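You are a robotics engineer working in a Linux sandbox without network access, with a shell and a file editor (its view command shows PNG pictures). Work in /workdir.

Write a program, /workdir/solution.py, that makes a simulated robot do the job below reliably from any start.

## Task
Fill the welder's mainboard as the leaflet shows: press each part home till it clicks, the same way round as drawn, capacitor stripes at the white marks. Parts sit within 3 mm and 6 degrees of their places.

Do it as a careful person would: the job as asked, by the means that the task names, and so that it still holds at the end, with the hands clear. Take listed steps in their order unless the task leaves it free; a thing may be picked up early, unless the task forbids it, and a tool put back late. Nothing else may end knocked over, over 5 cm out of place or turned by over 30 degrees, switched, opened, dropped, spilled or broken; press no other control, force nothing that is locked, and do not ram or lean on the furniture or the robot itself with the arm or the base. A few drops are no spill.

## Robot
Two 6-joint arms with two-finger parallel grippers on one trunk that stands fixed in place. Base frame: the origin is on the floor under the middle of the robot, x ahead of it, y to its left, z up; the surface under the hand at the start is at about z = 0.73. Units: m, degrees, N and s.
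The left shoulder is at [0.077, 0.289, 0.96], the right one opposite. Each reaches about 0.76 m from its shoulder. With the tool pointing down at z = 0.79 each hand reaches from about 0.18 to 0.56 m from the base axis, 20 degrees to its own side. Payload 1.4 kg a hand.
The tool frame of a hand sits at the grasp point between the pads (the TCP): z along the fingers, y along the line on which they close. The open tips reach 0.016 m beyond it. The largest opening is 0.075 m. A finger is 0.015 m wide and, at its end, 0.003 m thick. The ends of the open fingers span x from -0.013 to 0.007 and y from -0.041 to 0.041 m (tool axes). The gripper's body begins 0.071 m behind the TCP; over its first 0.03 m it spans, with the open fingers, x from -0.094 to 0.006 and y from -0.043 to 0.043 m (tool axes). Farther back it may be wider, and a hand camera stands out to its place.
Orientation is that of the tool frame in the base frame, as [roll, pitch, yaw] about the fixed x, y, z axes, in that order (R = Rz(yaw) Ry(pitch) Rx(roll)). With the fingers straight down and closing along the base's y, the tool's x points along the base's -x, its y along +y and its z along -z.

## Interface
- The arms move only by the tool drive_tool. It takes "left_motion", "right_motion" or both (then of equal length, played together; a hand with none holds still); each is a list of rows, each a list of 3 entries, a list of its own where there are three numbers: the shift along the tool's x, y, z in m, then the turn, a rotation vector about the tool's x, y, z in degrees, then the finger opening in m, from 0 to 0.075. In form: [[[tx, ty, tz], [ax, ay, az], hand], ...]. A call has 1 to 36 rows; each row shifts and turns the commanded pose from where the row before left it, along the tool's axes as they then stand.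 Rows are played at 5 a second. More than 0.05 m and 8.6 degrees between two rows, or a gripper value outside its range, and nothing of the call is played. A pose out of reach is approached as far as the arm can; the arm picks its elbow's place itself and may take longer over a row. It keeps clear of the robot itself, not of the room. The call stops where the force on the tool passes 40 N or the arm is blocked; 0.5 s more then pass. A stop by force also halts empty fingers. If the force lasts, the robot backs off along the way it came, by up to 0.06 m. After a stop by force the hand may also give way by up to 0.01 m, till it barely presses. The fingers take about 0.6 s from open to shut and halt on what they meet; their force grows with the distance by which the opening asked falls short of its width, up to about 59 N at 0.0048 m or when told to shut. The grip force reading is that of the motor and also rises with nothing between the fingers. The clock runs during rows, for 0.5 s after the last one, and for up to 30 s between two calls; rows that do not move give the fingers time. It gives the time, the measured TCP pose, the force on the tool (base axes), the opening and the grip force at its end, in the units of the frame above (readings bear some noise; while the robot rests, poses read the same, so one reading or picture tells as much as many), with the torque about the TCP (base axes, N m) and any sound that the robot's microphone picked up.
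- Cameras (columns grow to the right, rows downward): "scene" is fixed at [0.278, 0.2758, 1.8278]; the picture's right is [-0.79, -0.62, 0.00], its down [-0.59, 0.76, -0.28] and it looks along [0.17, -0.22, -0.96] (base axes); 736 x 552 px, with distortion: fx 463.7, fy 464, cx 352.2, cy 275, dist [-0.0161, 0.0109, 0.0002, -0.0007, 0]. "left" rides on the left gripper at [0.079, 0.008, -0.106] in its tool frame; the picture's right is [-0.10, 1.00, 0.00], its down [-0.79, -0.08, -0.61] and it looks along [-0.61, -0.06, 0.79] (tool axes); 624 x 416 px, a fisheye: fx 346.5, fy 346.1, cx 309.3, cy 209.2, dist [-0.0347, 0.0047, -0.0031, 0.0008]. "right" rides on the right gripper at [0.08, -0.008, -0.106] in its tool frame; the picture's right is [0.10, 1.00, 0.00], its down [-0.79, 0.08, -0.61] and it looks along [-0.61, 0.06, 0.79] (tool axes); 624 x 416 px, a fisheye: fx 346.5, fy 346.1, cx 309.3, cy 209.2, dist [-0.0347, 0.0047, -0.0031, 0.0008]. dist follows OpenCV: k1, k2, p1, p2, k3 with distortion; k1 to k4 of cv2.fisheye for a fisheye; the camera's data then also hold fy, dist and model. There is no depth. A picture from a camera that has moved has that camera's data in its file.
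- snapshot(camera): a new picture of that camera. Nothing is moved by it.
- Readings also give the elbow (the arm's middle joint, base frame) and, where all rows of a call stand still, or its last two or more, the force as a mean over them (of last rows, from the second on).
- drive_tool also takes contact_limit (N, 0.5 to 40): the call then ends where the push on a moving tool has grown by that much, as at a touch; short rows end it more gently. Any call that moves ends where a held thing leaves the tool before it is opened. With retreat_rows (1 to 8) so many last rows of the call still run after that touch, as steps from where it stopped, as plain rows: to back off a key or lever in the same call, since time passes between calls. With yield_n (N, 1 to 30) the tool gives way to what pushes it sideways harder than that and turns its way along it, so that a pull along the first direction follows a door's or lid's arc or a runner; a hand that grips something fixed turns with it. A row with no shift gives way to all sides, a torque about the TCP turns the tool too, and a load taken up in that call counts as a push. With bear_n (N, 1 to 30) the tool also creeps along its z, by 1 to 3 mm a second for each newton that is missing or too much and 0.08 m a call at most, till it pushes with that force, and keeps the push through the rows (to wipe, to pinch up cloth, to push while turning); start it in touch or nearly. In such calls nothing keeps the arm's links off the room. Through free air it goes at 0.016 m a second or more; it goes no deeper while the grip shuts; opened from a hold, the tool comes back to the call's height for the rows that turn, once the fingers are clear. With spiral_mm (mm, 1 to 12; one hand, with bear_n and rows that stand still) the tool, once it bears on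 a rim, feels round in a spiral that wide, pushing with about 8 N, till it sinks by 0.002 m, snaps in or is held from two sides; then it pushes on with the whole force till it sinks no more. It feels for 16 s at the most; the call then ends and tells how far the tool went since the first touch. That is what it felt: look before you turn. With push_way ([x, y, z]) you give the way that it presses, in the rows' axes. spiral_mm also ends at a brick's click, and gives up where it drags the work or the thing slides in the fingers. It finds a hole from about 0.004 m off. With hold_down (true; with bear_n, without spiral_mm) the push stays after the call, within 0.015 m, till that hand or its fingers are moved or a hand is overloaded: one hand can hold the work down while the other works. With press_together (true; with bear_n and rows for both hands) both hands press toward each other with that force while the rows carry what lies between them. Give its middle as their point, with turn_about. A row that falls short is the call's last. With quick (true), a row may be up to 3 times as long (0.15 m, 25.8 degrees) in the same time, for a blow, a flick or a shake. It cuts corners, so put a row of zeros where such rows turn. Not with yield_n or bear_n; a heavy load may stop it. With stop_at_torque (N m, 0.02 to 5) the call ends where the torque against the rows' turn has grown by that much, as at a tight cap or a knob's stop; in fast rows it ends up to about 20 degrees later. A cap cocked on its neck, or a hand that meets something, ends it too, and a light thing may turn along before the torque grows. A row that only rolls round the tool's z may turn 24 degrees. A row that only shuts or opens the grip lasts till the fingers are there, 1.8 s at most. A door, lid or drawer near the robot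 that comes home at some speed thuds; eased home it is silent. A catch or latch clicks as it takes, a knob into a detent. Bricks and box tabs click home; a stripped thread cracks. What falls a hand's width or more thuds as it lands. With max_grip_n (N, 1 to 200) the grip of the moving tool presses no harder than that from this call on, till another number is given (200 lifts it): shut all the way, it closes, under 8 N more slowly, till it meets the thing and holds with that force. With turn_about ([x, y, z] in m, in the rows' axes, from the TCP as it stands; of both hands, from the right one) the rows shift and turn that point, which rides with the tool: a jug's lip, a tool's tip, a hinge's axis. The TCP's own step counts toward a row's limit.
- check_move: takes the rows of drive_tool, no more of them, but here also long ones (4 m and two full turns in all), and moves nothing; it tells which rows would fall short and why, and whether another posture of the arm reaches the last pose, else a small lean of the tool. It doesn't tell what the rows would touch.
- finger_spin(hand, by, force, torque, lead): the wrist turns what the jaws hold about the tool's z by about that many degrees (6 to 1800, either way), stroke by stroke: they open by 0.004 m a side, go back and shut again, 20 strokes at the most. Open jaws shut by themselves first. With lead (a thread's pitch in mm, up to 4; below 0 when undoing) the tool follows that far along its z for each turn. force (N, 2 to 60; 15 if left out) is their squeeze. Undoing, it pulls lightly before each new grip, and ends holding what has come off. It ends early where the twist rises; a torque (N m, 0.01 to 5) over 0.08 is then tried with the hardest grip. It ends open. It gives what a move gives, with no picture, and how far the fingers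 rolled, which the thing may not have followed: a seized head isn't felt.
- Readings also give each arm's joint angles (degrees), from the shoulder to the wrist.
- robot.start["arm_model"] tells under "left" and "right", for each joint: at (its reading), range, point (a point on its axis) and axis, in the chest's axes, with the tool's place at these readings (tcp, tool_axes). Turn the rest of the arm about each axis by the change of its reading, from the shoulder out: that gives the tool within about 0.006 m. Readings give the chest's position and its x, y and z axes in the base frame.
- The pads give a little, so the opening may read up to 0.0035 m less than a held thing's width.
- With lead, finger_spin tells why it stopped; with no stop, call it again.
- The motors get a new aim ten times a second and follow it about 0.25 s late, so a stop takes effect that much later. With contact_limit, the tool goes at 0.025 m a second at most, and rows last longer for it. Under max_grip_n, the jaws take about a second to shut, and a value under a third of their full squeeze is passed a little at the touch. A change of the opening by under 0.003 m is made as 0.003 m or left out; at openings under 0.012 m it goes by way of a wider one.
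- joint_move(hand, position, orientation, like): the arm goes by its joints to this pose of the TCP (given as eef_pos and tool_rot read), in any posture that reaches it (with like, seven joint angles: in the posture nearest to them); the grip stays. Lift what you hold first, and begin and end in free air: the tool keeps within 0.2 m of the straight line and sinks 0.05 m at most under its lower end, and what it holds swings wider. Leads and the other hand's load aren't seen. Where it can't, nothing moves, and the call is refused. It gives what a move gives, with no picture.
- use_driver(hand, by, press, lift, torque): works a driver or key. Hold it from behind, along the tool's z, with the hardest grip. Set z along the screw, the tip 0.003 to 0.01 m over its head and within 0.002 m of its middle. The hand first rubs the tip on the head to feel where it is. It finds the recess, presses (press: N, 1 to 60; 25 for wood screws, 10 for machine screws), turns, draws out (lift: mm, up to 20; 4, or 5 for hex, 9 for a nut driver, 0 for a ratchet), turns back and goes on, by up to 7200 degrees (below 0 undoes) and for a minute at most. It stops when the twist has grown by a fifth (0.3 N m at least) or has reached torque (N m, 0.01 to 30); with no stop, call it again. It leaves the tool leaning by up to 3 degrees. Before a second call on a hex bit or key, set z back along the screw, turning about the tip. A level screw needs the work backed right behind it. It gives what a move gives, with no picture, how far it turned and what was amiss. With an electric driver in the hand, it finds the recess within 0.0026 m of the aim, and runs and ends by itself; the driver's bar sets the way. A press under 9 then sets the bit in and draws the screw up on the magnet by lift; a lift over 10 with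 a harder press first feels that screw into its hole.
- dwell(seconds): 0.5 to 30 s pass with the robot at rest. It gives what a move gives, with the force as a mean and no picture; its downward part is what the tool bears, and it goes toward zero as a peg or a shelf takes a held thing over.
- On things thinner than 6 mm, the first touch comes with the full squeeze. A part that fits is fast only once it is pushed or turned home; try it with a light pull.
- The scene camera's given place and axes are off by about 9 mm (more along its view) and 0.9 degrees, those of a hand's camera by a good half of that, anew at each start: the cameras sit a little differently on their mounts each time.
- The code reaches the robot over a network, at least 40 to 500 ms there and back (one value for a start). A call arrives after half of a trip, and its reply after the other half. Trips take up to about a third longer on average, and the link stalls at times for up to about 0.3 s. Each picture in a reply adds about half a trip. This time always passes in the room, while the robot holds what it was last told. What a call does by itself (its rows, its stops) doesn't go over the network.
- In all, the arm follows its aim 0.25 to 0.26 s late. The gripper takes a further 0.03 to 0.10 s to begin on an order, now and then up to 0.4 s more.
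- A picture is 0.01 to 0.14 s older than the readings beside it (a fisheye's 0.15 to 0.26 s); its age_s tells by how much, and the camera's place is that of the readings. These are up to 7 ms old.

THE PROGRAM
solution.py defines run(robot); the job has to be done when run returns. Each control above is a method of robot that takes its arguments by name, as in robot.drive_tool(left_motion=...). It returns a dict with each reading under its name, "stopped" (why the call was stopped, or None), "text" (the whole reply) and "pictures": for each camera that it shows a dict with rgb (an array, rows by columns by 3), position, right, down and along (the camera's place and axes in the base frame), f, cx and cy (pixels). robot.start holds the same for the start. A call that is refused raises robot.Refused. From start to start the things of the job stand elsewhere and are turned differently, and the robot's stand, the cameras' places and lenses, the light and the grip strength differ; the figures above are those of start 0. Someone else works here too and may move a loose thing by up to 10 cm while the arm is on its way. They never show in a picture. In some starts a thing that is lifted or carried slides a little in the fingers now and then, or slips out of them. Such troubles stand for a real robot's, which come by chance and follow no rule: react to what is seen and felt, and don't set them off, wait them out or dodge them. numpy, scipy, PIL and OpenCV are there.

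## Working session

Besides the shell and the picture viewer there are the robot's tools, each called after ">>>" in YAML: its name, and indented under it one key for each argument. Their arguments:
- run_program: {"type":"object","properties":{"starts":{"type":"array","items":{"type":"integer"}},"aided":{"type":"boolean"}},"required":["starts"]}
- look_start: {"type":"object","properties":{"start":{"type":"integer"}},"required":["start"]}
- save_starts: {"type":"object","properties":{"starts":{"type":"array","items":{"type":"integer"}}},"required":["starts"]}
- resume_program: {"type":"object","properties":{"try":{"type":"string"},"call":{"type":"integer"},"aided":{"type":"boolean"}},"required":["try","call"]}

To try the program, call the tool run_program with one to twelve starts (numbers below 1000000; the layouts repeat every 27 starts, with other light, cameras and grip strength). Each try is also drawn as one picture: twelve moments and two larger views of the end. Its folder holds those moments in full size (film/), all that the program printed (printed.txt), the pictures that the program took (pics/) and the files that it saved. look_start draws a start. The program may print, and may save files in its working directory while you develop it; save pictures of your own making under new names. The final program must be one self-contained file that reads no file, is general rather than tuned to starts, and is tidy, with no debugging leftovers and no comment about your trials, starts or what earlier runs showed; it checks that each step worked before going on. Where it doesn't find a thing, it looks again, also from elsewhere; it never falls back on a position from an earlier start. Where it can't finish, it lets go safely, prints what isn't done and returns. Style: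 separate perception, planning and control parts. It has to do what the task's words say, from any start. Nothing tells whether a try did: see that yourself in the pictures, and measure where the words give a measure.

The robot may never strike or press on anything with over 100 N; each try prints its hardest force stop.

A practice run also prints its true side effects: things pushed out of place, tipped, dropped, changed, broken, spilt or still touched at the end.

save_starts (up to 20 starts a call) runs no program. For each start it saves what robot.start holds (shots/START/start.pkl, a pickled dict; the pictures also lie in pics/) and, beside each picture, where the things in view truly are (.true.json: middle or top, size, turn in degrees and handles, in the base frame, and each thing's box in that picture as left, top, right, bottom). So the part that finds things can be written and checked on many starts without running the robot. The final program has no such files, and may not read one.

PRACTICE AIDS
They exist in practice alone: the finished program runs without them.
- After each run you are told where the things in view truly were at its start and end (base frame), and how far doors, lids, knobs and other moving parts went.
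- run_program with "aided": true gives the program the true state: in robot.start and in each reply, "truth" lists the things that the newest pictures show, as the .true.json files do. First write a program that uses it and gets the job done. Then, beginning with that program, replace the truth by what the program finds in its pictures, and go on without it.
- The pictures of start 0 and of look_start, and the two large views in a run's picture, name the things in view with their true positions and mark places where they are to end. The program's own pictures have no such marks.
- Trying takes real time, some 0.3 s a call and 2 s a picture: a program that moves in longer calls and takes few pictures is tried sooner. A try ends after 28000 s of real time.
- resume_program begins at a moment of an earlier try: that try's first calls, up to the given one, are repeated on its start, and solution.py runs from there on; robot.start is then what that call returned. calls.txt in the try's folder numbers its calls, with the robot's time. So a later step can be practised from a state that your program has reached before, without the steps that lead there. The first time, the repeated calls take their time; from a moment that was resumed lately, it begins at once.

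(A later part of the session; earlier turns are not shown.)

```bash
cd /workdir/dev/src; cat c1_view.py d_kinematics.py
```

```text
HERE = np.eye(4)
TABLE = 0.73
WORK_AREA = np.array([[0.24, -0.62], [0.72, 0.62]])
SIGHT = 0.42
UNLIKE = 9.0


class Item:
    """A loose part and where it was last seen."""

    def __init__(self, kind, frame):
        self.kind, self.frame = kind, frame
        self.merit = self.likeness = self.fill = 0.0

    def centre(self):
        return apply(self.frame, self.kind.middle)


class Scene:
    """What is known of the board and its parts."""

    def __init__(self):
        self.board = None
        self.filled = []
        self.loose = []

    def move_board(self, board):
        """Take a better estimate of the board's pose; the parts were placed by it."""
        for item in self.loose:
            item.frame = board @ inverse(self.board) @ item.frame
        self.board = board

    def missing(self, kind):
        """How many parts of this kind are neither on the board nor known to lie somewhere."""
        wanted = sum(place.kind is kind and place not in self.filled for place in LEAFLET)
        return wanted - sum(item.kind is kind for item in self.loose)

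    def table(self):
        return TABLE if self.board is None else self.board[2, 3] - BOARD_HEIGHT

    def on_table(self):
        return [item for item in self.loose if item.centre()[2] < self.table() + 0.6 * item.kind.size.max()]

    def board_pieces(self):
        return ([(BARE_BOARD, HERE)] + [(place.shape, place.frame) for place in LEAFLET]
                + [(place.kind.shape, place.seat) for place in self.filled])


def in_work_area(points):
    return ((points[..., :2] > WORK_AREA[0]) & (points[..., :2] < WORK_AREA[1])).all(axis=-1)


def disc(radius):
    return cv2.getStructuringElement(cv2.MORPH_ELLIPSE, (2 * radius + 1,) * 2)


def tones(image):
    return np.log(np.asarray(image, np.float32) + 30)


def mismatch(seen, expected, shade, tint):
    """How unlike two colours are, given their leeway in brightness and in hue."""
    difference = tones(seen) - tones(expected)
    light = difference.mean(axis=-1)
    hue = ((difference - light[..., None]) ** 2).sum(axis=-1)
    return np.minimum((light / shade) ** 2 + hue / tint ** 2, UNLIKE)


def surface(image, region, colour):
    """A plain surface's colour across the picture, continued under what lies on it."""
    small = cv2.resize(image, None, fx=0.25, fy=0.25, interpolation=cv2.INTER_AREA)
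    region = cv2.resize(np.float32(region), None, fx=0.25, fy=0.25, interpolation=cv2.INTER_AREA) > 0.99
    plain = np.float32(colour)
    for shade, tint, reach in ((0.3, 0.07, 10), (0.16, 0.05, 6), (0.13, 0.04, 4), (0.12, 0.035, 3)):
        weight = np.float32(region * (1 - mismatch(small, plain, shade, tint) / UNLIKE) ** 2 + 1e-6)
        stack = np.dstack([small * weight[..., None], weight])
        stack = blurred(stack, reach) + 0.01 * blurred(stack, 4 * reach)
        plain = stack[..., :3] / stack[..., 3:]
    return cv2.resize(plain, image.shape[1::-1])


class View(Picture):
    """A hand camera's picture with its place in the room."""

    def __init__(self, lens, rgb, tool, mount, hand_pieces):
        super().__init__(lens, rgb, UP)
        self.hand = Body(hand_pieces, mount)
        self.whole = np.r_[0, 0, lens.size]
        self.hold(tool, mount)
        self.balance()

    def hold(self, tool, mount):
        """Set the tool's pose in the room, and before the camera."""
        self.camera, self.mount = tool @ inverse(mount), mount
        self.up, self.hand.frame = self.camera[2, :3], mount

    def balance(self):
        """Scale the colours so that the mat has its usual one."""
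        image = self.image[::4, ::4]
        red, green, blue = np.moveaxis(image, -1, 0)
        mat = (blue > 1.15 * red) & (blue > green) & (green > 0.72 * blue) & (blue > 80) & (blue < 250)
        if mat.sum() > 200:
            self.image *= np.float32(MAT) / np.median(image[mat], axis=0)

    def body(self, pieces, frame):
        return Body(pieces, inverse(self.camera) @ frame)

    def part(self, item):
        return self.body([(item.kind.shape, HERE)], item.frame)

    def fixtures(self, scene):
        return [self.body(scene.board_pieces(), scene.board), self.body([(CRADLE, HERE)], scene.board), self.hand]

    def scenery(self, scene, without=None):
        return self.fixtures(scene) + [self.part(item) for item in scene.loose if item is not without]

    def ground(self, pixels, height):
        """Where the rays through these pixels meet a level plane."""
        rays = self.lens.ray(pixels) @ self.camera[:3, :3].T
        return self.camera[:3, 3] + rays * (height - self.camera[2, 3]) / np.minimum(rays[..., 2:], -0.05)

    def pixel(self, point):
        return self.lens.project(apply(inverse(self.camera), point))

    def exposure(self, body, others):
        """The share of a body that is in the picture and not hidden."""
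        pixels = self.lens.project(body.points())
        window = self.lens.window(body.points(), 1)
        if (window[2:] - window[:2]).min() < 4:
            return 0.0
        shown, alone = (Rendering(self.lens, bodies, window, self.up, 1).mask(0).sum()
                        for bodies in ([body] + others, [body]))
        return shown / max(alone, 1) * ((pixels > 0) & (pixels < self.lens.size)).all(axis=1).mean()

    def find_mount(self, expected, prior):
        """Where the tool truly sits before the camera, from the fingers' outline."""
        fits = []
        for depth in (-7 * MM, 0, 7 * MM):
            bodies = [Body(self.hand.pieces, shifted(self.mount, UP * depth))]
            self.slide(bodies, 0, 24, 3)
            fits.append(self.fit(bodies, 0, prior, (6, 4, 3, 3, 2, 2, 1.5, 1, 1), expected))
        return max(fits, key=lambda fit: fit.likeness)

    def guess_board(self):
        """The board's rough pose, from the large green areas of the picture."""
        red, green, blue = np.moveaxis(blurred(self.image, 1.5), -1, 0)
        mask = np.uint8((green > 1.35 * red) & (green > 1.25 * blue) & (green > 50))
        _, labels, stats, middles = cv2.connectedComponentsWithStats(cv2.morphologyEx(mask, cv2.MORPH_OPEN, disc(2)))
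        areas = np.r_[0, stats[1:, cv2.CC_STAT_AREA]] * in_work_area(self.ground(middles, TABLE + BOARD_HEIGHT))
        if areas.max() < 2000:
            return None
        points = self.ground(np.argwhere((areas > 0.08 * areas.max())[labels])[:, ::-1], TABLE + BOARD_HEIGHT)
        centre, _, angle = cv2.minAreaRect(np.float32(points[:, :2]))
        return upright((*centre, TABLE + BOARD_HEIGHT), ((angle + 45) % 90 - 135) * DEG)

    def fit_board(self, scene, rough=False, extra=()):
        """The board's pose before the camera."""
        bodies = self.scenery(scene) + list(extra)
        if rough:
            whole = [Body(bodies[0].pieces + bodies[1].pieces, bodies[0].frame), self.hand]
            self.slide(whole, 0, 60, 5)
            bodies[0].frame = self.fit(whole, 0, spread(20, 5), (8, 6, 4, 3)).frame
        for scale in (3, 1.8, 1):
            bodies[1].frame = bodies[0].frame
            fit = self.fit(bodies, 0, spread(5, 1.5), (scale,))
        return fit

    def fit_item(self, item, others, prior, reach=0, scales=(4, 2.5, 1.5, 1)):
        """A part's pose in the room; the prior is in the room's axes."""
        bodies = [self.part(item)] + others
        if reach:
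            self.slide(bodies, 0, reach, 2.5)
            self.keep_height(bodies[0], item)
        fit = self.fit(bodies, 0, carried(prior, pose(rotation=item.frame[:3, :3])), scales)
        fit.frame = self.camera @ fit.frame
        return fit

    def keep_height(self, body, item):
        """Move a body along its ray, back to the item's height."""
        seen = apply(body.frame, item.kind.middle)
        share = (item.centre()[2] - self.camera[2, 3]) / min(self.camera[2, :3] @ seen, -0.02)
        body.frame = shifted(body.frame, seen * (share - 1))


class Search:
    """Finds the loose parts in a view: what the bare scene doesn't explain is matched to them."""

    def __init__(self, view, scene):
        self.view, self.scene = view, scene
        self.bodies = view.fixtures(scene)
        drawn = Rendering(view.lens, self.bodies, view.whole, view.up, 1)
        points = view.ground(np.dstack(np.meshgrid(*map(np.arange, view.lens.size))), scene.table())[..., :2]
        near = in_work_area(points) & (np.linalg.norm(points - view.camera[:2, 3], axis=-1) < SIGHT)
        on_mat, on_board = drawn.patch == 0, (drawn.paints == PCB).all(axis=1)[drawn.patch]
        self.novelty = mismatch(view.image, drawn.paint(drawn.match_colours(view.image, 1.5)), 0.3, 0.1)
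        for region, colour, tint in ((on_mat, MAT, 0.035), (on_board, PCB, 0.07)):
            plain = surface(view.image, region & near, colour)
            shade = np.where(view.image.sum(axis=-1) < plain.sum(axis=-1), 0.17, 0.09)
            self.novelty[region] = mismatch(view.image, plain, shade, tint)[region]
        table = self.table_top(points, on_mat & near & (mismatch(view.image, MAT, 0.3, 0.06) < 4))
        self.on_mat, self.on_board = (cv2.erode(np.uint8(region & near), disc(2)) > 0
                                      for region in (on_mat & table, on_board))

    @staticmethod
    def table_top(points, mat):
        """Pixels that lie within the outline of the mat."""
        mat = cv2.erode(np.uint8(mat), disc(2)) > 0
        cells = np.clip((points - WORK_AREA[0]) / (2 * MM), 0, 999).astype(np.int32)
        plan = np.zeros((1000, 1000), np.uint8)
        if mat.any():
            cv2.fillConvexPoly(plan, cv2.convexHull(cells[mat]), 1)
        return plan[cells[..., 1], cells[..., 0]] > 0

    def update(self):
        """Follow the known parts that are in view, and forget those that have gone."""
        view, scene, confirmed = self.view, self.scene, []
        for item in sorted(scene.loose, key=self.distance):
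            others = view.scenery(scene, item)
            if self.distance(item) > SIGHT or view.exposure(view.part(item), others) < 0.75:
                continue
            found = self.refined(item, others, reach=14)
            if found.likeness > 0.5 and found.fill > 0.1 and not self.overlaps(found, item):
                item.frame, item.likeness = found.frame, found.likeness
                confirmed.append(item)
            else:
                scene.loose.remove(item)
        return confirmed

    def discover(self, poses, region):
        """Add to the scene the parts that lie in a region, each in one of its given poses."""
        view, found = self.view, []
        left = np.float32(region & (self.novelty > 0.6 * UNLIKE))
        for item in self.scene.loose:
            left[self.covered(item)] = 0
        for _ in range(20):
            _, strength, _, seed = cv2.minMaxLoc(blurred(left, 3.5) * left)
            if strength < 0.55:
                break
            item = self.explain(np.array(seed), poses)
            cv2.circle(left, seed, 12, 0, -1)
            if item and self.believable(item):
                left[self.covered(item)] = 0
                if self.stands_out(item):
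                    self.scene.loose.append(item)
                    found.append(item)
        return found

    def distance(self, item):
        return np.linalg.norm(item.centre() - self.view.camera[:3, 3])

    def covered(self, item, margin=4):
        drawn = Rendering(self.view.lens, [self.view.part(item)], self.view.whole, self.view.up, 1)
        return cv2.dilate(np.uint8(drawn.mask(0)), disc(margin)) > 0

    def stands_out(self, item):
        """Whether a part is in full view, and more than a piece of some larger thing."""
        view = self.view
        around = self.covered(item, 9) & ~self.covered(item)
        for other in self.scene.loose:
            around &= ~self.covered(other)
        return (around.any() and (self.novelty[around] > 0.6 * UNLIKE).mean() < 0.4
                and view.exposure(view.part(item), view.scenery(self.scene)) > 0.75 and not self.overlaps(item))

    @staticmethod
    def believable(item):
        return item.likeness > 0.72 and item.fill > 0.25

    def overlaps(self, item, former=None):
        return any(np.linalg.norm(item.centre() - other.centre()) < 0.4 * (min(item.kind.size) + min(other.kind.size))
                   for other in self.scene.loose if other is not former)

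    def explain(self, seed, poses):
        """The part that best accounts for the pixels round a seed."""
        guesses = [sorted((self.placed(kind, frame, seed) for frame in frames), key=lambda item: -item.merit)[:2]
                   for kind, frames in poses.items()]
        leading = sorted(guesses, key=lambda pair: -pair[0].merit)[:3]
        others = self.view.scenery(self.scene)
        fitted = [self.refined(item, others) for pair in leading for item in pair if item.merit > 0]
        return max(fitted, key=lambda item: item.merit, default=None)

    def placed(self, kind, frame, seed):
        """A part in this attitude, moved round the seed to where its colours match best."""
        view = self.view
        height = apply(frame, kind.middle)[2]
        item = Item(kind, shifted(frame, view.ground(seed, height) - apply(frame, kind.middle)))
        body = view.part(item)
        reach = int(0.4 * np.ptp(view.lens.project(body.points()), axis=0).max()) + 2
        _, item.merit, _, best = cv2.minMaxLoc(self.gains([body], reach)[0])
        item.frame = shifted(item.frame, view.ground(seed + best - reach, height) - item.centre())
        return item

    def gains(self, bodies, reach):
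        """By how many pixels the first body explains the picture better, at each shift; and its area."""
        view = self.view
        window = view.lens.window(bodies[0].points(), 1)
        total = np.zeros((2 * reach + 1,) * 2, np.float32)
        if (window[2:] - window[:2]).min() < 4:
            return total, 1
        drawn = Rendering(view.lens, bodies, window, view.up, 1)
        size, middle = tuple(window[2:] - window[:2] + 2 * reach), tuple((window[2:] + window[:2] - 1) / 2)
        image, novelty = (cv2.getRectSubPix(np.float32(layer), size, middle) for layer in (view.image, self.novelty))
        shown = drawn.mask(0)
        levels = np.round(drawn.colours[:, 0] / drawn.paints[:, 0] * 3)
        classes = np.unique(np.c_[drawn.paints, levels], axis=0, return_inverse=True)[1].ravel()[drawn.patch]
        for index in np.unique(classes[shown]):
            mask = shown & (classes == index)
            colour = drawn.colours[drawn.patch[mask]].mean(axis=0)
            gain = novelty - mismatch(image, colour, 0.27, 0.075 + 0.3 * tones(colour).std()) - 1
            total += cv2.matchTemplate(np.float32(gain), np.float32(mask), cv2.TM_CCORR)
        return total / UNLIKE, max(shown.sum(), 1)

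    def refined(self, item, others, reach=0):
        """The item fitted to the picture; its merit is the area that it explains, by how well."""
        fit = self.view.fit_item(item, others, spread((8, 8, 2.5), (1, 1, 20)), reach, (3, 2, 1.3, 1))
        item = Item(item.kind, fit.frame)
        gain, area = self.gains([self.view.part(item)] + others, 0)
        item.likeness, item.fill = fit.likeness, gain[0, 0] / area
        item.merit = gain[0, 0] * max(fit.likeness - 0.5, 0) ** 2
        return item


def standing_poses(kinds, table):
    """Upright poses in which the parts are laid out."""
    return {kind: [upright(UP * table, (yaw - 90) * DEG) for yaw in (-36, -12, 12, 36)] for kind in kinds}


# --------------------------------------------------------------- Arm model

JOINTS = [0, 1, 3, 4, 5, 6]
SHOULDER, ELBOW = 1, 2
ELBOW_MIN = 25 * DEG


class Chain:
    """Forward and inverse kinematics of one arm, as its motors read."""

    def __init__(self, start, hand):
        model = start["arm_model"][hand]
        chest = pose(start["chest position"], np.array(start["chest axes"]).T)
        self.zero = np.radians(model["at"])[JOINTS]
        self.limits = np.radians(model["range"])[JOINTS].T
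        self.limits[0, ELBOW] = ELBOW_MIN
        self.points = apply(chest, np.array(model["point"])[JOINTS])
        axes = np.array(model["axis"])[JOINTS] @ chest[:3, :3].T
        self.axes = axes / np.linalg.norm(axes, axis=1, keepdims=True)
        tool = chest @ pose(model["tcp"], np.array(model["tool_axes"]).T)
        self.tool = pose(tool[:3, 3], turn(turn_vector(tool[:3, :3])))

    def solve(self, joints):
        """Tool pose and its Jacobian in the base axes."""
        frame, axes, points = np.eye(4), [], []
        for axis, point, angle in zip(self.axes, self.points, joints - self.zero):
            axes.append(frame[:3, :3] @ axis)
            points.append(apply(frame, point))
            rotation = turn(axis * angle)
            frame = frame @ pose(point - rotation @ point, rotation)
        frame = frame @ self.tool
        axes = np.array(axes)
        return frame, np.vstack([np.cross(axes, frame[:3, 3] - points).T, axes.T])

    def forward(self, joints):
        return self.solve(joints)[0]

    def reach(self, goal, joints):
        """Joints nearest to the goal pose, and how far they miss it."""
        weight = np.array([1, 1, 1, 0.3, 0.3, 0.3])
        for _ in range(30):
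            frame, jacobian = self.solve(joints)
            error = weight * pose_error(frame, goal)
            free = np.ones(6, bool)
            for _ in range(2):
                usable = weight[:, None] * jacobian * free
                step = np.linalg.solve(usable.T @ usable + 1e-5 * np.eye(6), usable.T @ error)
                free &= np.where(step > 0, joints < self.limits[1], joints > self.limits[0])
                if free.all():
                    break
            step *= min(1.0, 0.4 / max(np.abs(step).max(), 1e-9))
            moved = np.clip(joints + step, *self.limits)
            if np.abs(moved - joints).max() < 1e-5:
                break
            joints = moved
        return joints, np.linalg.norm(error)

    def read(self, reply, hand):
        """Joint angles refined by the finer reading of the tool's pose."""
        joints = np.radians(reply[hand + "_joint angles"])[JOINTS]
        frame, jacobian = self.solve(joints)
        error = pose_error(frame, read_pose(reply, hand))
        weight = spread(0.08, 0.05)
        normal = jacobian.T @ weight @ jacobian + np.eye(6) / (0.04 * DEG) ** 2
        return joints + np.linalg.solve(normal, jacobian.T @ weight @ error)


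def pose_error(frame, goal):
    """Shift and turn from a pose to a goal, in the base axes."""
    return np.r_[goal[:3, 3] - frame[:3, 3], turn_vector(goal[:3, :3] @ frame[:3, :3].T)]


def read_pose(reply, hand):
    rotation = Rotation.from_euler("xyz", reply[hand + "_tool_rot"], degrees=True)
    return pose(reply[hand + "_eef_pos"], rotation.as_matrix())


class Calibration:
    """Each arm's joint and tool offsets and the board's pose, filtered from sightings of the board."""

    def __init__(self, chains):
        self.chains = chains
        self.slots = {hand: np.arange(12) + 12 * k for k, hand in enumerate(chains)}
        self.state = np.zeros(30)
        arm = np.r_[np.array([1.5, 0.7, 0.7, 2, 2, 2]) * DEG, [1.5 * MM] * 2, 2.5 * MM, [0.3 * DEG] * 3]
        board = np.r_[0.1, 0.1, 6 * MM, 0.1 * DEG, 0.1 * DEG, 20 * DEG]
        self.covariance = np.diag(np.r_[arm, arm, board] ** 2)
        self.board = None

    def offsets(self, hand):
        values = self.state[self.slots[hand]]
        return values[:6], step_pose(values[6:])

    def tool(self, hand, links):
        """The true tool pose, and its Jacobian in the base axes."""
        joints, tip = self.offsets(hand)
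        frame, jacobian = self.chains[hand].solve(links + joints)
        return frame @ tip, jacobian

    def reach(self, hand, goal, links):
        joints, tip = self.offsets(hand)
        reached, miss = self.chains[hand].reach(goal @ inverse(tip), links + joints)
        return reached - joints, miss

    def sight(self, hand, links, seen, information):
        """Take in the board's pose as seen in the tool's frame; False if it can't be right."""
        if self.board is None:
            found = self.tool(hand, links)[0] @ seen
            self.board = upright((*found[:2, 3], TABLE + BOARD_HEIGHT), yaw_of(found))
        tool, jacobian = self.tool(hand, links)
        error = step_between(tool @ seen, self.board)
        lever = adjoint(inverse(seen))
        slope = np.zeros((6, 30))
        slope[:, self.slots[hand]] = -lever @ np.c_[adjoint(pose(rotation=tool[:3, :3].T)) @ jacobian, np.eye(6)]
        slope[:, 24:] = np.eye(6)
        noise = 4 * np.linalg.inv(information + spread(50, 20)) + lever @ np.linalg.inv(spread(0.7, 0.15)) @ lever.T
        weight = np.linalg.inv(slope @ self.covariance @ slope.T + noise)
        if error @ weight @ error > 100:
            return False
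        gain = self.covariance @ slope.T @ weight
        step = -gain @ error
        self.state += step
        self.board = self.board @ step_pose(step[24:])
        self.covariance -= gain @ slope @ self.covariance
        return True
```

```bash
cd /workdir/dev/src; cat e_planning.py
```

```text
# ---------------------------------------------------------------- Planning

SIDES = {"left": 1, "right": -1}
WIDEST = 0.075
CARRY_HEIGHT = 68 * MM
# The hand's camera, in the tool frame, has to stay ahead of the robot's body.
HAND_CAMERA = np.array([0.08, 0, -0.106])
BODY_FRONT = 0.21
LEAFLET_STAND = (pose((0, 0.18, -BOARD_HEIGHT), turn([-12 * DEG, 0, 0])) @ pose((0, 0.02, 0.2)),
                 np.array([0.33, 0.02, 0.2]), 0.0)
# Successive tries at a socket: by how many mm the part comes down short, along and across.
ENTRIES = ((3.5, 5.0), (4.5, 7.5), (2.5, 2.5))
# The arm is unsteady when its elbow is straighter than this.
ELBOW_SAFE = 38 * DEG


def bounds(frame, points):
    """The box round some points: its pose, half its size, and its edges' radius."""
    return frame @ pose((points.min(axis=0) + points.max(axis=0)) / 2), np.ptp(points, axis=0) / 2, 0.0


def part_box(kind, frame):
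    return frame @ pose(kind.middle), kind.size / 2, kind.size[0] / 2 if kind is CAPACITOR else 0.0


class Obstacles:
    """Boxes round everything that stands on the table."""

    def __init__(self, scene, without=()):
        board = scene.board
        hulls = CRADLE.hulls + ([] if BARE_BOARD in without else BARE_BOARD.hulls)
        self.boxes = [(board @ LEAFLET_STAND[0], *LEAFLET_STAND[1:])]
        self.boxes += [bounds(board, triangles.reshape(-1, 3)) for triangles in hulls]
        self.boxes += [bounds(board @ place.frame, place.shape.outline) for place in LEAFLET if place not in without]
        self.boxes += [part_box(place.kind, board @ place.seat) for place in scene.filled if place not in without]
        self.boxes += [part_box(item.kind, item.frame) for item in scene.loose if item not in without]

    def clearance(self, points):
        least, middle = 0.05, points.mean(axis=0)
        radius = np.linalg.norm(points - middle, axis=1).max()
        for frame, half, rounding in self.boxes:
            if np.linalg.norm(frame[:3, 3] - middle) < radius + np.linalg.norm(half) + least:
                beyond = np.abs(apply(inverse(frame), points)) - half + [rounding, rounding, 0]
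                across = np.linalg.norm(np.maximum(beyond[:, :2], 0), axis=1) + np.minimum(beyond[:, :2].max(axis=1), 0)
                least = min(least, np.maximum(across - rounding, beyond[:, 2]).min())
        return least


class Grasp:
    """A way to hold a part: the tool's pose in the part's frame, and the width between the pads."""

    def __init__(self, kind, heading, tilt, tips=None):
        tips = kind.tips if tips is None else tips
        self.tilt, self.tips = tilt, tips
        tool = tool_pose((0, 0, 0), heading, tilt)
        pinch = kind.pinch + UP * max(tips + 5 * MM - kind.pinch[2], 0)
        height = tips + 16 * MM * np.cos(tilt) + 6.5 * MM * abs(np.sin(tilt))
        self.tool = shifted(tool, pinch + tool[:3, 2] * (pinch[2] - height) / np.cos(tilt))
        self.width = kind.size[0] if kind is CAPACITOR else np.abs(tool[:3, 1]) @ kind.size


class Entry:
    """A leaning pose over the seat, with one corner dipped in, short of the corner that it is swept into."""

    def __init__(self, kind, side, attempt=0):
        mating = kind.plug > 0
        self.side = side
        self.sweep = np.r_[mating * [side, 1], 0]
        self.short = self.sweep * np.r_[ENTRIES[attempt], 0] * MM * ([1, 0.4, 1] if kind is COVER else 1)
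        low = -self.sweep if kind.hollow else self.sweep
        lean = mating * np.array(kind.lean) * DEG
        self.corner = low * np.r_[kind.plug, 0] / 2
        rotation = turn([-low[1] * lean[1], low[0] * lean[0], 0])
        touch = self.corner - self.short + UP * (kind.rim - kind.home - mating.any() * MM)
        self.frame = pose(touch - rotation @ self.corner, rotation)


class Stop:
    """One end of a transfer: what it costs, and the gap to leave at each pad."""

    def __init__(self, cost=np.inf, gap=0.0):
        self.cost, self.gap = cost, gap


class Plan:
    """How one hand takes one part to its place, or to a spot on the table."""

    def __init__(self, hand, item, grasp, pick, drop, place=None, side=0, spot=None):
        self.hand, self.item, self.grasp, self.pick, self.drop = hand, item, grasp, pick, drop
        self.place, self.side, self.spot = place, side, spot
        self.cost = pick.cost + drop.cost


def cheapest(options):
    return min((option for option in options if option.cost < np.inf), key=lambda option: option.cost, default=None)


class Planner:
    """Chooses grasps that suit both where a part lies and where it goes."""

    def __init__(self, calibration, scene):
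        self.calibration, self.scene = calibration, scene
        self.failed = []
        camera = Shape([block(75, 0, 50, 56, -128, -92, GREY)])
        self.skins = {}
        for hand in SIDES:
            gripper = Gripper(hand)
            self.skins[hand] = ({side: shape.skin(5 * MM) for side, shape in gripper.fingers.items()},
                                np.vstack([gripper.palm.skin(10 * MM), camera.skin(8 * MM)]))

    def hand_points(self, hand, tool, opening):
        fingers, body = self.skins[hand]
        return apply(tool, np.vstack([skin + [0, side * opening / 2, 0] for side, skin in fingers.items()] + [body]))

    def strain(self, hand, tool):
        """How awkward a tool pose is for the arm; infinite if it is out of reach."""
        chain = self.calibration.chains[hand]
        offset = tool[:2, 3] - chain.points[0, :2]
        bearing = -np.arctan2(offset[1], offset[0])
        links, miss = self.calibration.reach(hand, tool, np.r_[bearing, np.radians([40, 75, 40, 90]), bearing])
        ahead = apply(chain.forward(links), HAND_CAMERA)[0] - BODY_FRONT
        if miss > 0.5 * MM or ahead < 0 or links[ELBOW] < ELBOW_SAFE:
            return np.inf
        margin = np.minimum(links - chain.limits[0], chain.limits[1] - links) / DEG
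        near_ends = np.maximum([8, 8, 32, 8, 8, 8] - margin, 0) / [3, 3, 7, 3, 3, 3]
        return (near_ends ** 2).sum() + max(2.5 - ahead / (10 * MM), 0) ** 2

    def doubt(self, hand, grasp):
        """What has failed on this part makes the same grasp, and the same hand, dearer."""
        return sum(1.5 + 1.5 * np.allclose(plan.grasp.tool, grasp.tool) for plan in self.failed if plan.hand == hand)

    def lookout(self, plan):
        """A pose over a part from which the hand's camera sees it well."""
        pick = at_height(plan.item.frame @ plan.grasp.tool, self.scene.table() + 85 * MM)
        pick = pick @ pose(rotation=turn([0, max(plan.grasp.tilt - 25 * DEG, 0), 0]))
        outward = (pick[:3, 3] - self.calibration.chains[plan.hand].points[0]) * [1, 1, 0]
        options = {back: shifted(pick, -back * MM * outward / np.linalg.norm(outward)) for back in (0, 20, 40, 60)}
        return options[min(options, key=lambda back: self.strain(plan.hand, options[back]) + back / 10)]

    def stop(self, hand, grasp, frame, obstacles, widest, wanted, passing=()):
        """Rate a grasp on a part in this pose, and in those that it passes while held."""
        tool = frame @ grasp.tool
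        others = [other @ grasp.tool for other in passing]
        cost = 0.0
        lifted = shifted(tool, UP * (self.scene.board[2, 3] + CARRY_HEIGHT - frame[2, 3]))
        for stage, weight in [(tool, 0.5), (lifted, 0.1)] + [(other, 0.5) for other in others]:
            cost += weight * self.strain(hand, stage)
            if cost == np.inf:
                return Stop()
        points = self.hand_points(hand, tool, grasp.width)
        if points[:, 2].min() < frame[2, 3] - 2 * MM:
            return Stop()
        gap = min(max(obstacles.clearance(points) / 2, 2 * MM), widest, (WIDEST - grasp.width) / 2)
        room = min([gap, obstacles.clearance(self.hand_points(hand, tool, grasp.width + 2 * gap))]
                   + [obstacles.clearance(self.hand_points(hand, other, grasp.width)) for other in others])
        if room < 0.4 * wanted:
            return Stop()
        return Stop(cost + (5 * max(1 - room / wanted, 0)) ** 2, gap)

    def table_stop(self, hand, grasp, frame, obstacles):
        return self.stop(hand, grasp, frame, obstacles, 9 * MM, 6 * MM)

    def insertions(self, place):
        """Every hand, grasp and side by which a part can go into this place, with its rating."""
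        kind, goal = place.kind, self.scene.board @ place.seat
        shared = [other for other in LEAFLET if set(other.label.split()) & set(place.label.split())]
        obstacles = Obstacles(self.scene, [BARE_BOARD] + shared + self.scene.on_table())
        twists = (0, -15, 15, -30, 30, -45, 45) if kind is CAPACITOR else (0,)
        options = []
        for hand, twist, tilt in itertools.product(SIDES, twists, range(-5, 50, 5)):
            if SIDES[hand] * goal[1, 3] > -0.1:
                grasp = Grasp(kind, (90 + twist) * DEG, tilt * DEG)
                drops = {side: self.stop(hand, grasp, goal, obstacles, 4 * MM, 4 * MM, [goal @ Entry(kind, side).frame])
                         for side in ((-1, 1) if kind.plug[0] else (0,))}
                side = min(drops, key=lambda side: drops[side].cost)
                drops[side].cost += ((tilt - (8 if kind is FUSE else 20)) / 14) ** 2 + (twist / 40) ** 2
                drops[side].cost += self.doubt(hand, grasp)
                if drops[side].cost < np.inf:
                    options.append((hand, grasp, side, drops[side]))
        return options

    def direct(self, item, place, insertions):
        obstacles = Obstacles(self.scene, [item])
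        return cheapest(Plan(hand, item, grasp, self.table_stop(hand, grasp, item.frame, obstacles), drop, place, side)
                        for hand, grasp, side, drop in insertions if SIDES[hand] * item.frame[1, 3] > -0.15)

    def plan(self, place):
        """The best plan to bring a part to this place, or to where it can be taken better; None if there is none."""
        items = [item for item in self.scene.loose if item.kind is place.kind]
        insertions = self.insertions(place)
        plan = cheapest(filter(None, (self.direct(item, place, insertions) for item in items)))
        if plan and plan.cost < min(drop.cost for *_, drop in insertions) + 9:
            return plan
        detour = cheapest(filter(None, (self.detour(item, place, insertions) for item in items)))
        return detour if detour and (plan is None or detour.pick.cost < plan.pick.cost - 5) else plan

    def spots(self, item, place, insertions):
        """Free spots on the table from which a part can go to its place, the roomiest and nearest first."""
        obstacles, goal = Obstacles(self.scene, [item]), self.scene.board @ place.seat
        around = np.c_[circle(0.5 * np.linalg.norm(item.kind.size[:2]), 12), np.zeros(12)]
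        around = np.vstack([around, around + UP * BOARD_HEIGHT])
        grid = [np.array([x, y, self.scene.table()]) for x in np.arange(0.36, 0.6, 0.04) for y in row(23, 0.04)]
        score = [np.linalg.norm(point - goal[:3, 3]) + 0.5 * np.linalg.norm(point - item.frame[:3, 3])
                 - 20 * min(obstacles.clearance(around + point), 35 * MM) for point in grid]
        least = min((drop.cost for *_, drop in insertions), default=0)
        for index, swing in itertools.product(np.argsort(score)[:30], (0, 25, -25, 50, -50)):
            spot = upright(grid[index], yaw_of(goal) + swing * DEG)
            if any(self.table_stop(hand, grasp, spot, obstacles).cost + drop.cost < least + 5
                   for hand, grasp, _, drop in insertions if drop.cost < least + 4):
                yield spot

    def standing(self, item, picks, place, insertions):
        """The best plan that takes a part by one of these grasps and stands it on a free spot."""
        obstacles, plans = Obstacles(self.scene, [item]), []
        for spot in self.spots(item, place, insertions) if picks else ():
            plans += [Plan(hand, item, grasp, pick, self.table_stop(hand, grasp, spot, obstacles), spot=spot)
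                      for hand, grasp, pick in picks]
            if min(plan.cost for plan in plans) < picks[0][2].cost + 2:
                break
        return cheapest(plans)

    def detour(self, item, place, insertions):
        """A plan that takes a part by any grasp, and stands it on a better spot."""
        kind, obstacles = item.kind, Obstacles(self.scene, [item])
        headings = range(0, 360, 30 if kind is CAPACITOR else 90)
        heights = (kind.tips, max(kind.size[2] - 11 * MM, kind.tips))
        picks = []
        for hand, heading, tilt, tips in itertools.product(SIDES, headings, (-20, -10, 0, 10, 20, 30, 40, 45, 50), heights):
            if SIDES[hand] * item.frame[1, 3] > -0.15:
                grasp = Grasp(kind, heading * DEG, tilt * DEG, tips)
                pick = self.table_stop(hand, grasp, item.frame, obstacles)
                pick.cost += (tilt / 30) ** 2 + 2 * (tips > kind.tips) + (heading != 90) + self.doubt(hand, grasp)
                if pick.cost < np.inf:
                    picks.append((hand, grasp, pick))
        return self.standing(item, sorted(picks, key=lambda option: option[2].cost)[:8], place, insertions)

    def put_back(self, plan):
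        """A plan to stand the part that is in the hand on the table again."""
        picks = [(plan.hand, plan.grasp, plan.pick)]
        return (self.standing(plan.item, picks, plan.place, self.insertions(plan.place))
                or Plan(plan.hand, plan.item, plan.grasp, plan.pick, plan.pick, spot=plan.item.frame))
```

```bash
cd /workdir/dev/src; cat f_control.py
```

```text
# ----------------------------------------------------------------- Control

STIFFNESS = np.array([80.0, 80, 80, 10, 10, 10])
# How far a command must lead its link to drag it backward and forward.
FRICTION = np.radians([[-0.58, -2.25, -0.9, -1.3, -1.22, -0.94], [0.56, 1.75, 0.8, 1.15, 1.17, 0.94]])
# Play between motor and link, and the lead at which it is taken up.
PLAY = np.radians([[0.19, 0.08, 0, 0, 0.12, 0.09], [0.15, 1.6, 1, 1, 1, 0.85]])
# How far a joint strays from where a short move should leave it.
SCATTER = np.radians([0.1, 0.08, 0.2, 0.08, 0.07, 0.1])
SMALLEST_MOVE = np.radians([0.04, 0.04, 0.08, 0.06, 0.06, 0.1])
# With a larger lead on the shoulder, the robot takes the arm to be blocked.
LARGEST_LEAD = 10 * DEG


class Halted(Exception):
    """The robot has cut a move short."""


class Arm:
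    """One arm, moved joint by joint with its friction made up for."""

    def __init__(self, robot, hand, calibration):
        self.robot, self.hand, self.calibration = robot, hand, calibration
        self.chain = calibration.chains[hand]
        self.friction = FRICTION.copy()
        self.jaw = WIDEST
        self.correction = np.eye(4)
        self.push = np.zeros(3)
        self.sounds = []
        self.command = self.chain.read(robot.start, hand)
        self.aim = self.chain.forward(self.command)
        self.in_step = False
        self.take(robot.start)

    def take(self, reply):
        self.reply = reply  #dev
        self.joints = self.chain.read(reply, self.hand)
        self.links = self.joints - PLAY[0] * np.clip((self.command - self.joints) / PLAY[1], -1, 1)
        self.opening = reply[self.hand + "_opening"]
        self.sounds += re.findall(r"\b(snap|pop)", reply.get("text", "").partition("heard:")[2])
        if "heard:" in reply.get("text", ""):  #dev
            say("heard", reply["text"].partition("heard:")[2].split("\n")[0])  #dev

    def tool(self, links=None):
        return self.correction @ self.calibration.tool(self.hand, self.links if links is None else links)[0]

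    def jacobian(self, links, point):
        """How a point that rides with the tool moves and turns, in the base axes."""
        frame, jacobian = self.calibration.tool(self.hand, links)
        return adjoint(pose(-frame[:3, :3] @ point)) @ jacobian

    def reach(self, goal, links=None):
        return self.calibration.reach(self.hand, inverse(self.correction) @ goal,
                                      self.links if links is None else links)

    def jump(self, joints):
        """Let the arm find its own way to these joints; the command is then known exactly."""
        frame = self.chain.forward(joints)
        position = frame[:3, 3].round(4)
        angles = Rotation.from_matrix(frame[:3, :3]).as_euler("xyz", degrees=True).round(1)
        like = np.insert(np.degrees(joints), 2, 0)
        try:
            self.robot.joint_move(hand=self.hand, position=position.tolist(), orientation=angles.tolist(),
                                  like=like.round(1).tolist())
        except self.robot.Refused:
            return
        self.aim = pose(position, Rotation.from_euler("xyz", angles, degrees=True).as_matrix())
        self.command, self.in_step = joints, True
        self.take(self.robot.dwell(seconds=0.6))

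    def regain_step(self):
        """In free air: after a stop, make the robot's command the one that is assumed here."""
        if not self.in_step:
            self.jump(self.links + self.friction.mean(axis=0))

    def rows_to(self, command):
        """Rows that take the commanded pose to these joints, rounded as the robot rounds them."""
        goal, rows = self.chain.forward(command), []
        step = step_between(self.aim, goal)
        count = int(max(np.linalg.norm(step[:3]) / 0.047, np.linalg.norm(step[3:]) / (8 * DEG))) + 1
        for left in range(count, 0, -1):
            step = step_between(self.aim, goal) / left
            shift, angles = step[:3].round(4), np.degrees(step[3:]).round(2)
            self.aim = self.aim @ pose(shift, turn(np.radians(angles)))
            rows.append([shift.tolist(), angles.tolist(), round(float(self.jaw), 4)])
        self.command = command
        return rows

    def play(self, commands):
        """Send joint commands, five a second."""
        low, high = self.chain.limits
        commands = np.clip(commands, np.where(np.arange(6) == ELBOW, 0.5 * ELBOW_MIN, low), high)
        rows = [entry for command in commands for entry in self.rows_to(command)]
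        for first in range(0, len(rows), 36):
            reply = self.robot.drive_tool(**{self.hand + "_motion": rows[first:first + 36]})
            self.take(reply)
            if reply["stopped"] or "out of reach" in reply["text"]:
                say("!!", reply["stopped"], re.findall("out of reach.*", reply["text"]))  #dev
                self.aim, self.command, self.push = read_pose(reply, self.hand), self.joints, np.zeros(3)
                self.in_step = False
                if not reply["stopped"]:
                    self.regain_step()
                raise Halted

    def lead(self, sides):
        return np.where(sides > 0, self.friction[1], self.friction[0])

    def slack(self, share=0.6):
        """A command under which no joint slips."""
        middle = self.friction.mean(axis=0)
        return self.links + middle + share * (np.clip(self.command - self.links, *self.friction) - middle)

    def follow(self, path, least=SMALLEST_MOVE, learn=True):
        """Take the links along a path of joint angles; a joint doesn't turn back for less than the least move."""
        commands, resting = [], self.slack()
        held, sides, run = self.links, np.zeros(6), np.zeros(6)
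        for links in path:
            move = links - held
            moving = (np.abs(move) > least) | (move * sides > 0)
            turning = moving & (move * sides <= 0)
            sides = np.where(moving, np.sign(move), sides)
            if turning.any() and not commands:
                commands.append(np.where(turning, held + 0.85 * self.lead(sides), resting))
            run = np.where(turning, 0, run) + moving * np.abs(move)
            held = np.where(moving, links, held)
            commands.append(np.where(sides == 0, resting, held + self.lead(sides)))
        self.push = np.zeros(3)
        self.play(commands + commands[-1:])
        if learn and self.in_step:
            miss = np.clip(held - self.links, -0.6 * DEG, 0.6 * DEG) * (run > 0.5 * DEG)
            self.friction += 0.4 * miss * [sides < 0, sides > 0]
            self.friction = np.clip(self.friction, FRICTION - 0.9 * DEG, FRICTION + 0.9 * DEG)

    def line(self, links, goal, shares):
        """The joints at these shares of the straight way to a goal."""
        start, path = self.tool(links), []
        for share in shares:
            links = self.reach(blend(start, goal, share), links)[0]
            path.append(links)
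        return path

    def glide(self, *legs):
        """Move the tool in straight lines; a leg is a goal pose and a step length."""
        path = [self.links]
        for goal, pace in legs:
            step = step_between(self.tool(path[-1]), goal)
            count = int(max(np.linalg.norm(step[:3]), 0.3 * np.linalg.norm(step[3:])) / pace) + 2
            shares = np.arange(1, count + 1) / count
            path += self.line(path[-1], goal, 0.4 * shares + 0.3 * (1 - np.cos(np.pi * shares)))
        self.follow(path[1:], 2 * SMALLEST_MOVE)

    def creep(self, goal):
        """Go slowly toward a pose that the tool may not get to."""
        rows = int(np.linalg.norm(goal[:3, 3] - self.tool()[:3, 3]) / (2.5 * MM)) + 2
        self.follow(self.line(self.links, goal, np.arange(1, rows + 1) / rows), learn=False)

    def landing(self, links, grip, goal):
        """How a held part would miss its goal if the shoulder lowered it, and how the joints change that."""
        jacobian = self.jacobian(links, grip[:3, 3])
        onto_level = np.eye(6)
        onto_level[:2, 2] = -jacobian[:2, SHOULDER] / jacobian[2, SHOULDER]
        return onto_level @ pose_error(self.tool(links) @ grip, goal), onto_level @ jacobian

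    def nudge(self, grip, goal, height, leeway):
        """Bring a held part closer to this height over its goal with the fewest joints; False if it is there."""
        error, jacobian = self.landing(self.links, grip, goal)
        error[2] += height
        return self.correct(error, jacobian, leeway)

    def steer(self, goal, leeway):
        return self.correct(pose_error(self.tool(), goal), self.jacobian(self.links, np.zeros(3)), leeway)

    def correct(self, error, jacobian, leeway):
        error, jacobian = error / leeway, jacobian / leeway[:, None]
        if np.abs(error).max() < 1:
            return False
        options = []
        for count in range(1, 7):
            for chosen in map(list, itertools.combinations(range(6), count)):
                move = np.zeros(6)
                move[chosen] = np.linalg.lstsq(jacobian[:, chosen], error, rcond=None)[0]
                risk = ((jacobian[:, chosen] * SCATTER[chosen]) ** 2).sum()
                options.append((((jacobian @ move - error) ** 2).sum() + risk, move))
        move = min(options, key=lambda option: option[0])[1]
        self.follow([self.links + move * share for share in (0.5, 1)])
        return True

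    def lower(self, point, depth):
        """Lower a point that rides with the tool, by the shoulder alone."""
        move = np.eye(6)[SHOULDER] * -depth / self.jacobian(self.links, point)[2, SHOULDER]
        self.follow([self.links + move * share for share in np.linspace(0, 1, 6)[1:]], learn=False)

    def bear(self, point, force, way, goal=None, rows=5):
        """Press with a point that rides with the tool, ready to give this way, while the tool goes to a goal."""
        shares = np.linspace(0, 1, rows + 1)
        path = [self.links] * len(shares) if goal is None else self.line(self.links, goal, shares)
        jacobians = [self.jacobian(links, point) for links in path]
        giving = np.linalg.solve(jacobians[-1], np.r_[way / np.linalg.norm(way) * MM, 0, 0, 0]) / (0.05 * DEG)
        middle, band = self.friction.mean(axis=0), np.ptp(self.friction, axis=0) / 2
        ready = band * np.clip(giving + (path[-1] - self.links) / (0.3 * DEG), -1, 1)
        commands = [links + middle + ready + jacobian[:3].T @ push / STIFFNESS
                    for links, jacobian, push in zip(path, jacobians, np.linspace(self.push, force, len(shares)))]
        self.push = force
        self.play([commands[0] - 0.15 * ready] + commands[1:] + commands[-1:])

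    def strength(self, point):
        """The largest downward force that the arm keeps up with a point that rides with the tool."""
        lever = abs(self.jacobian(self.links, point)[2, SHOULDER])
        return (LARGEST_LEAD - self.friction[1, SHOULDER]) * STIFFNESS[SHOULDER] / lever

    def relax(self):
        """Slowly take all push off the tool."""
        rows = 2 + int(np.linalg.norm(self.push) / 4)
        self.push = np.zeros(3)
        self.play(np.linspace(self.command, self.links + self.friction.mean(axis=0), rows + 1)[1:])

    def set_jaw(self, opening):
        self.jaw = min(opening, WIDEST)
        self.play([self.slack(0.85)] * 2)


class Eye:
    """A hand's camera."""

    def __init__(self, robot, arm):
        self.robot, self.arm, self.gripper = robot, arm, Gripper(arm.hand)
        data = robot.start["pictures"][arm.hand]
        self.lens = Lens(data)
        camera = pose(data["position"], np.array([data["right"], data["down"], data["along"]]).T)
        self.mount = inverse(pose(camera[:3, 3], turn(turn_vector(camera[:3, :3])))) @ read_pose(robot.start, arm.hand)
        self.mount_prior = carried(spread((2.8, 2.8, 5.5), 0.4), self.mount)
        self.settle_mount(self.view(data))

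    def view(self, data):
        return View(self.lens, data["rgb"], self.arm.tool(), self.mount, self.gripper.pieces(self.arm.opening))

    def look(self):
        return self.view(self.robot.snapshot(camera=self.arm.hand)["pictures"][self.arm.hand])

    def settle_mount(self, view):
        fit = view.find_mount(self.mount, self.mount_prior)
        if fit.likeness > 0.55:
            self.mount, self.mount_prior = fit.frame, self.mount_prior + 0.1 * fit.information
        return fit
```

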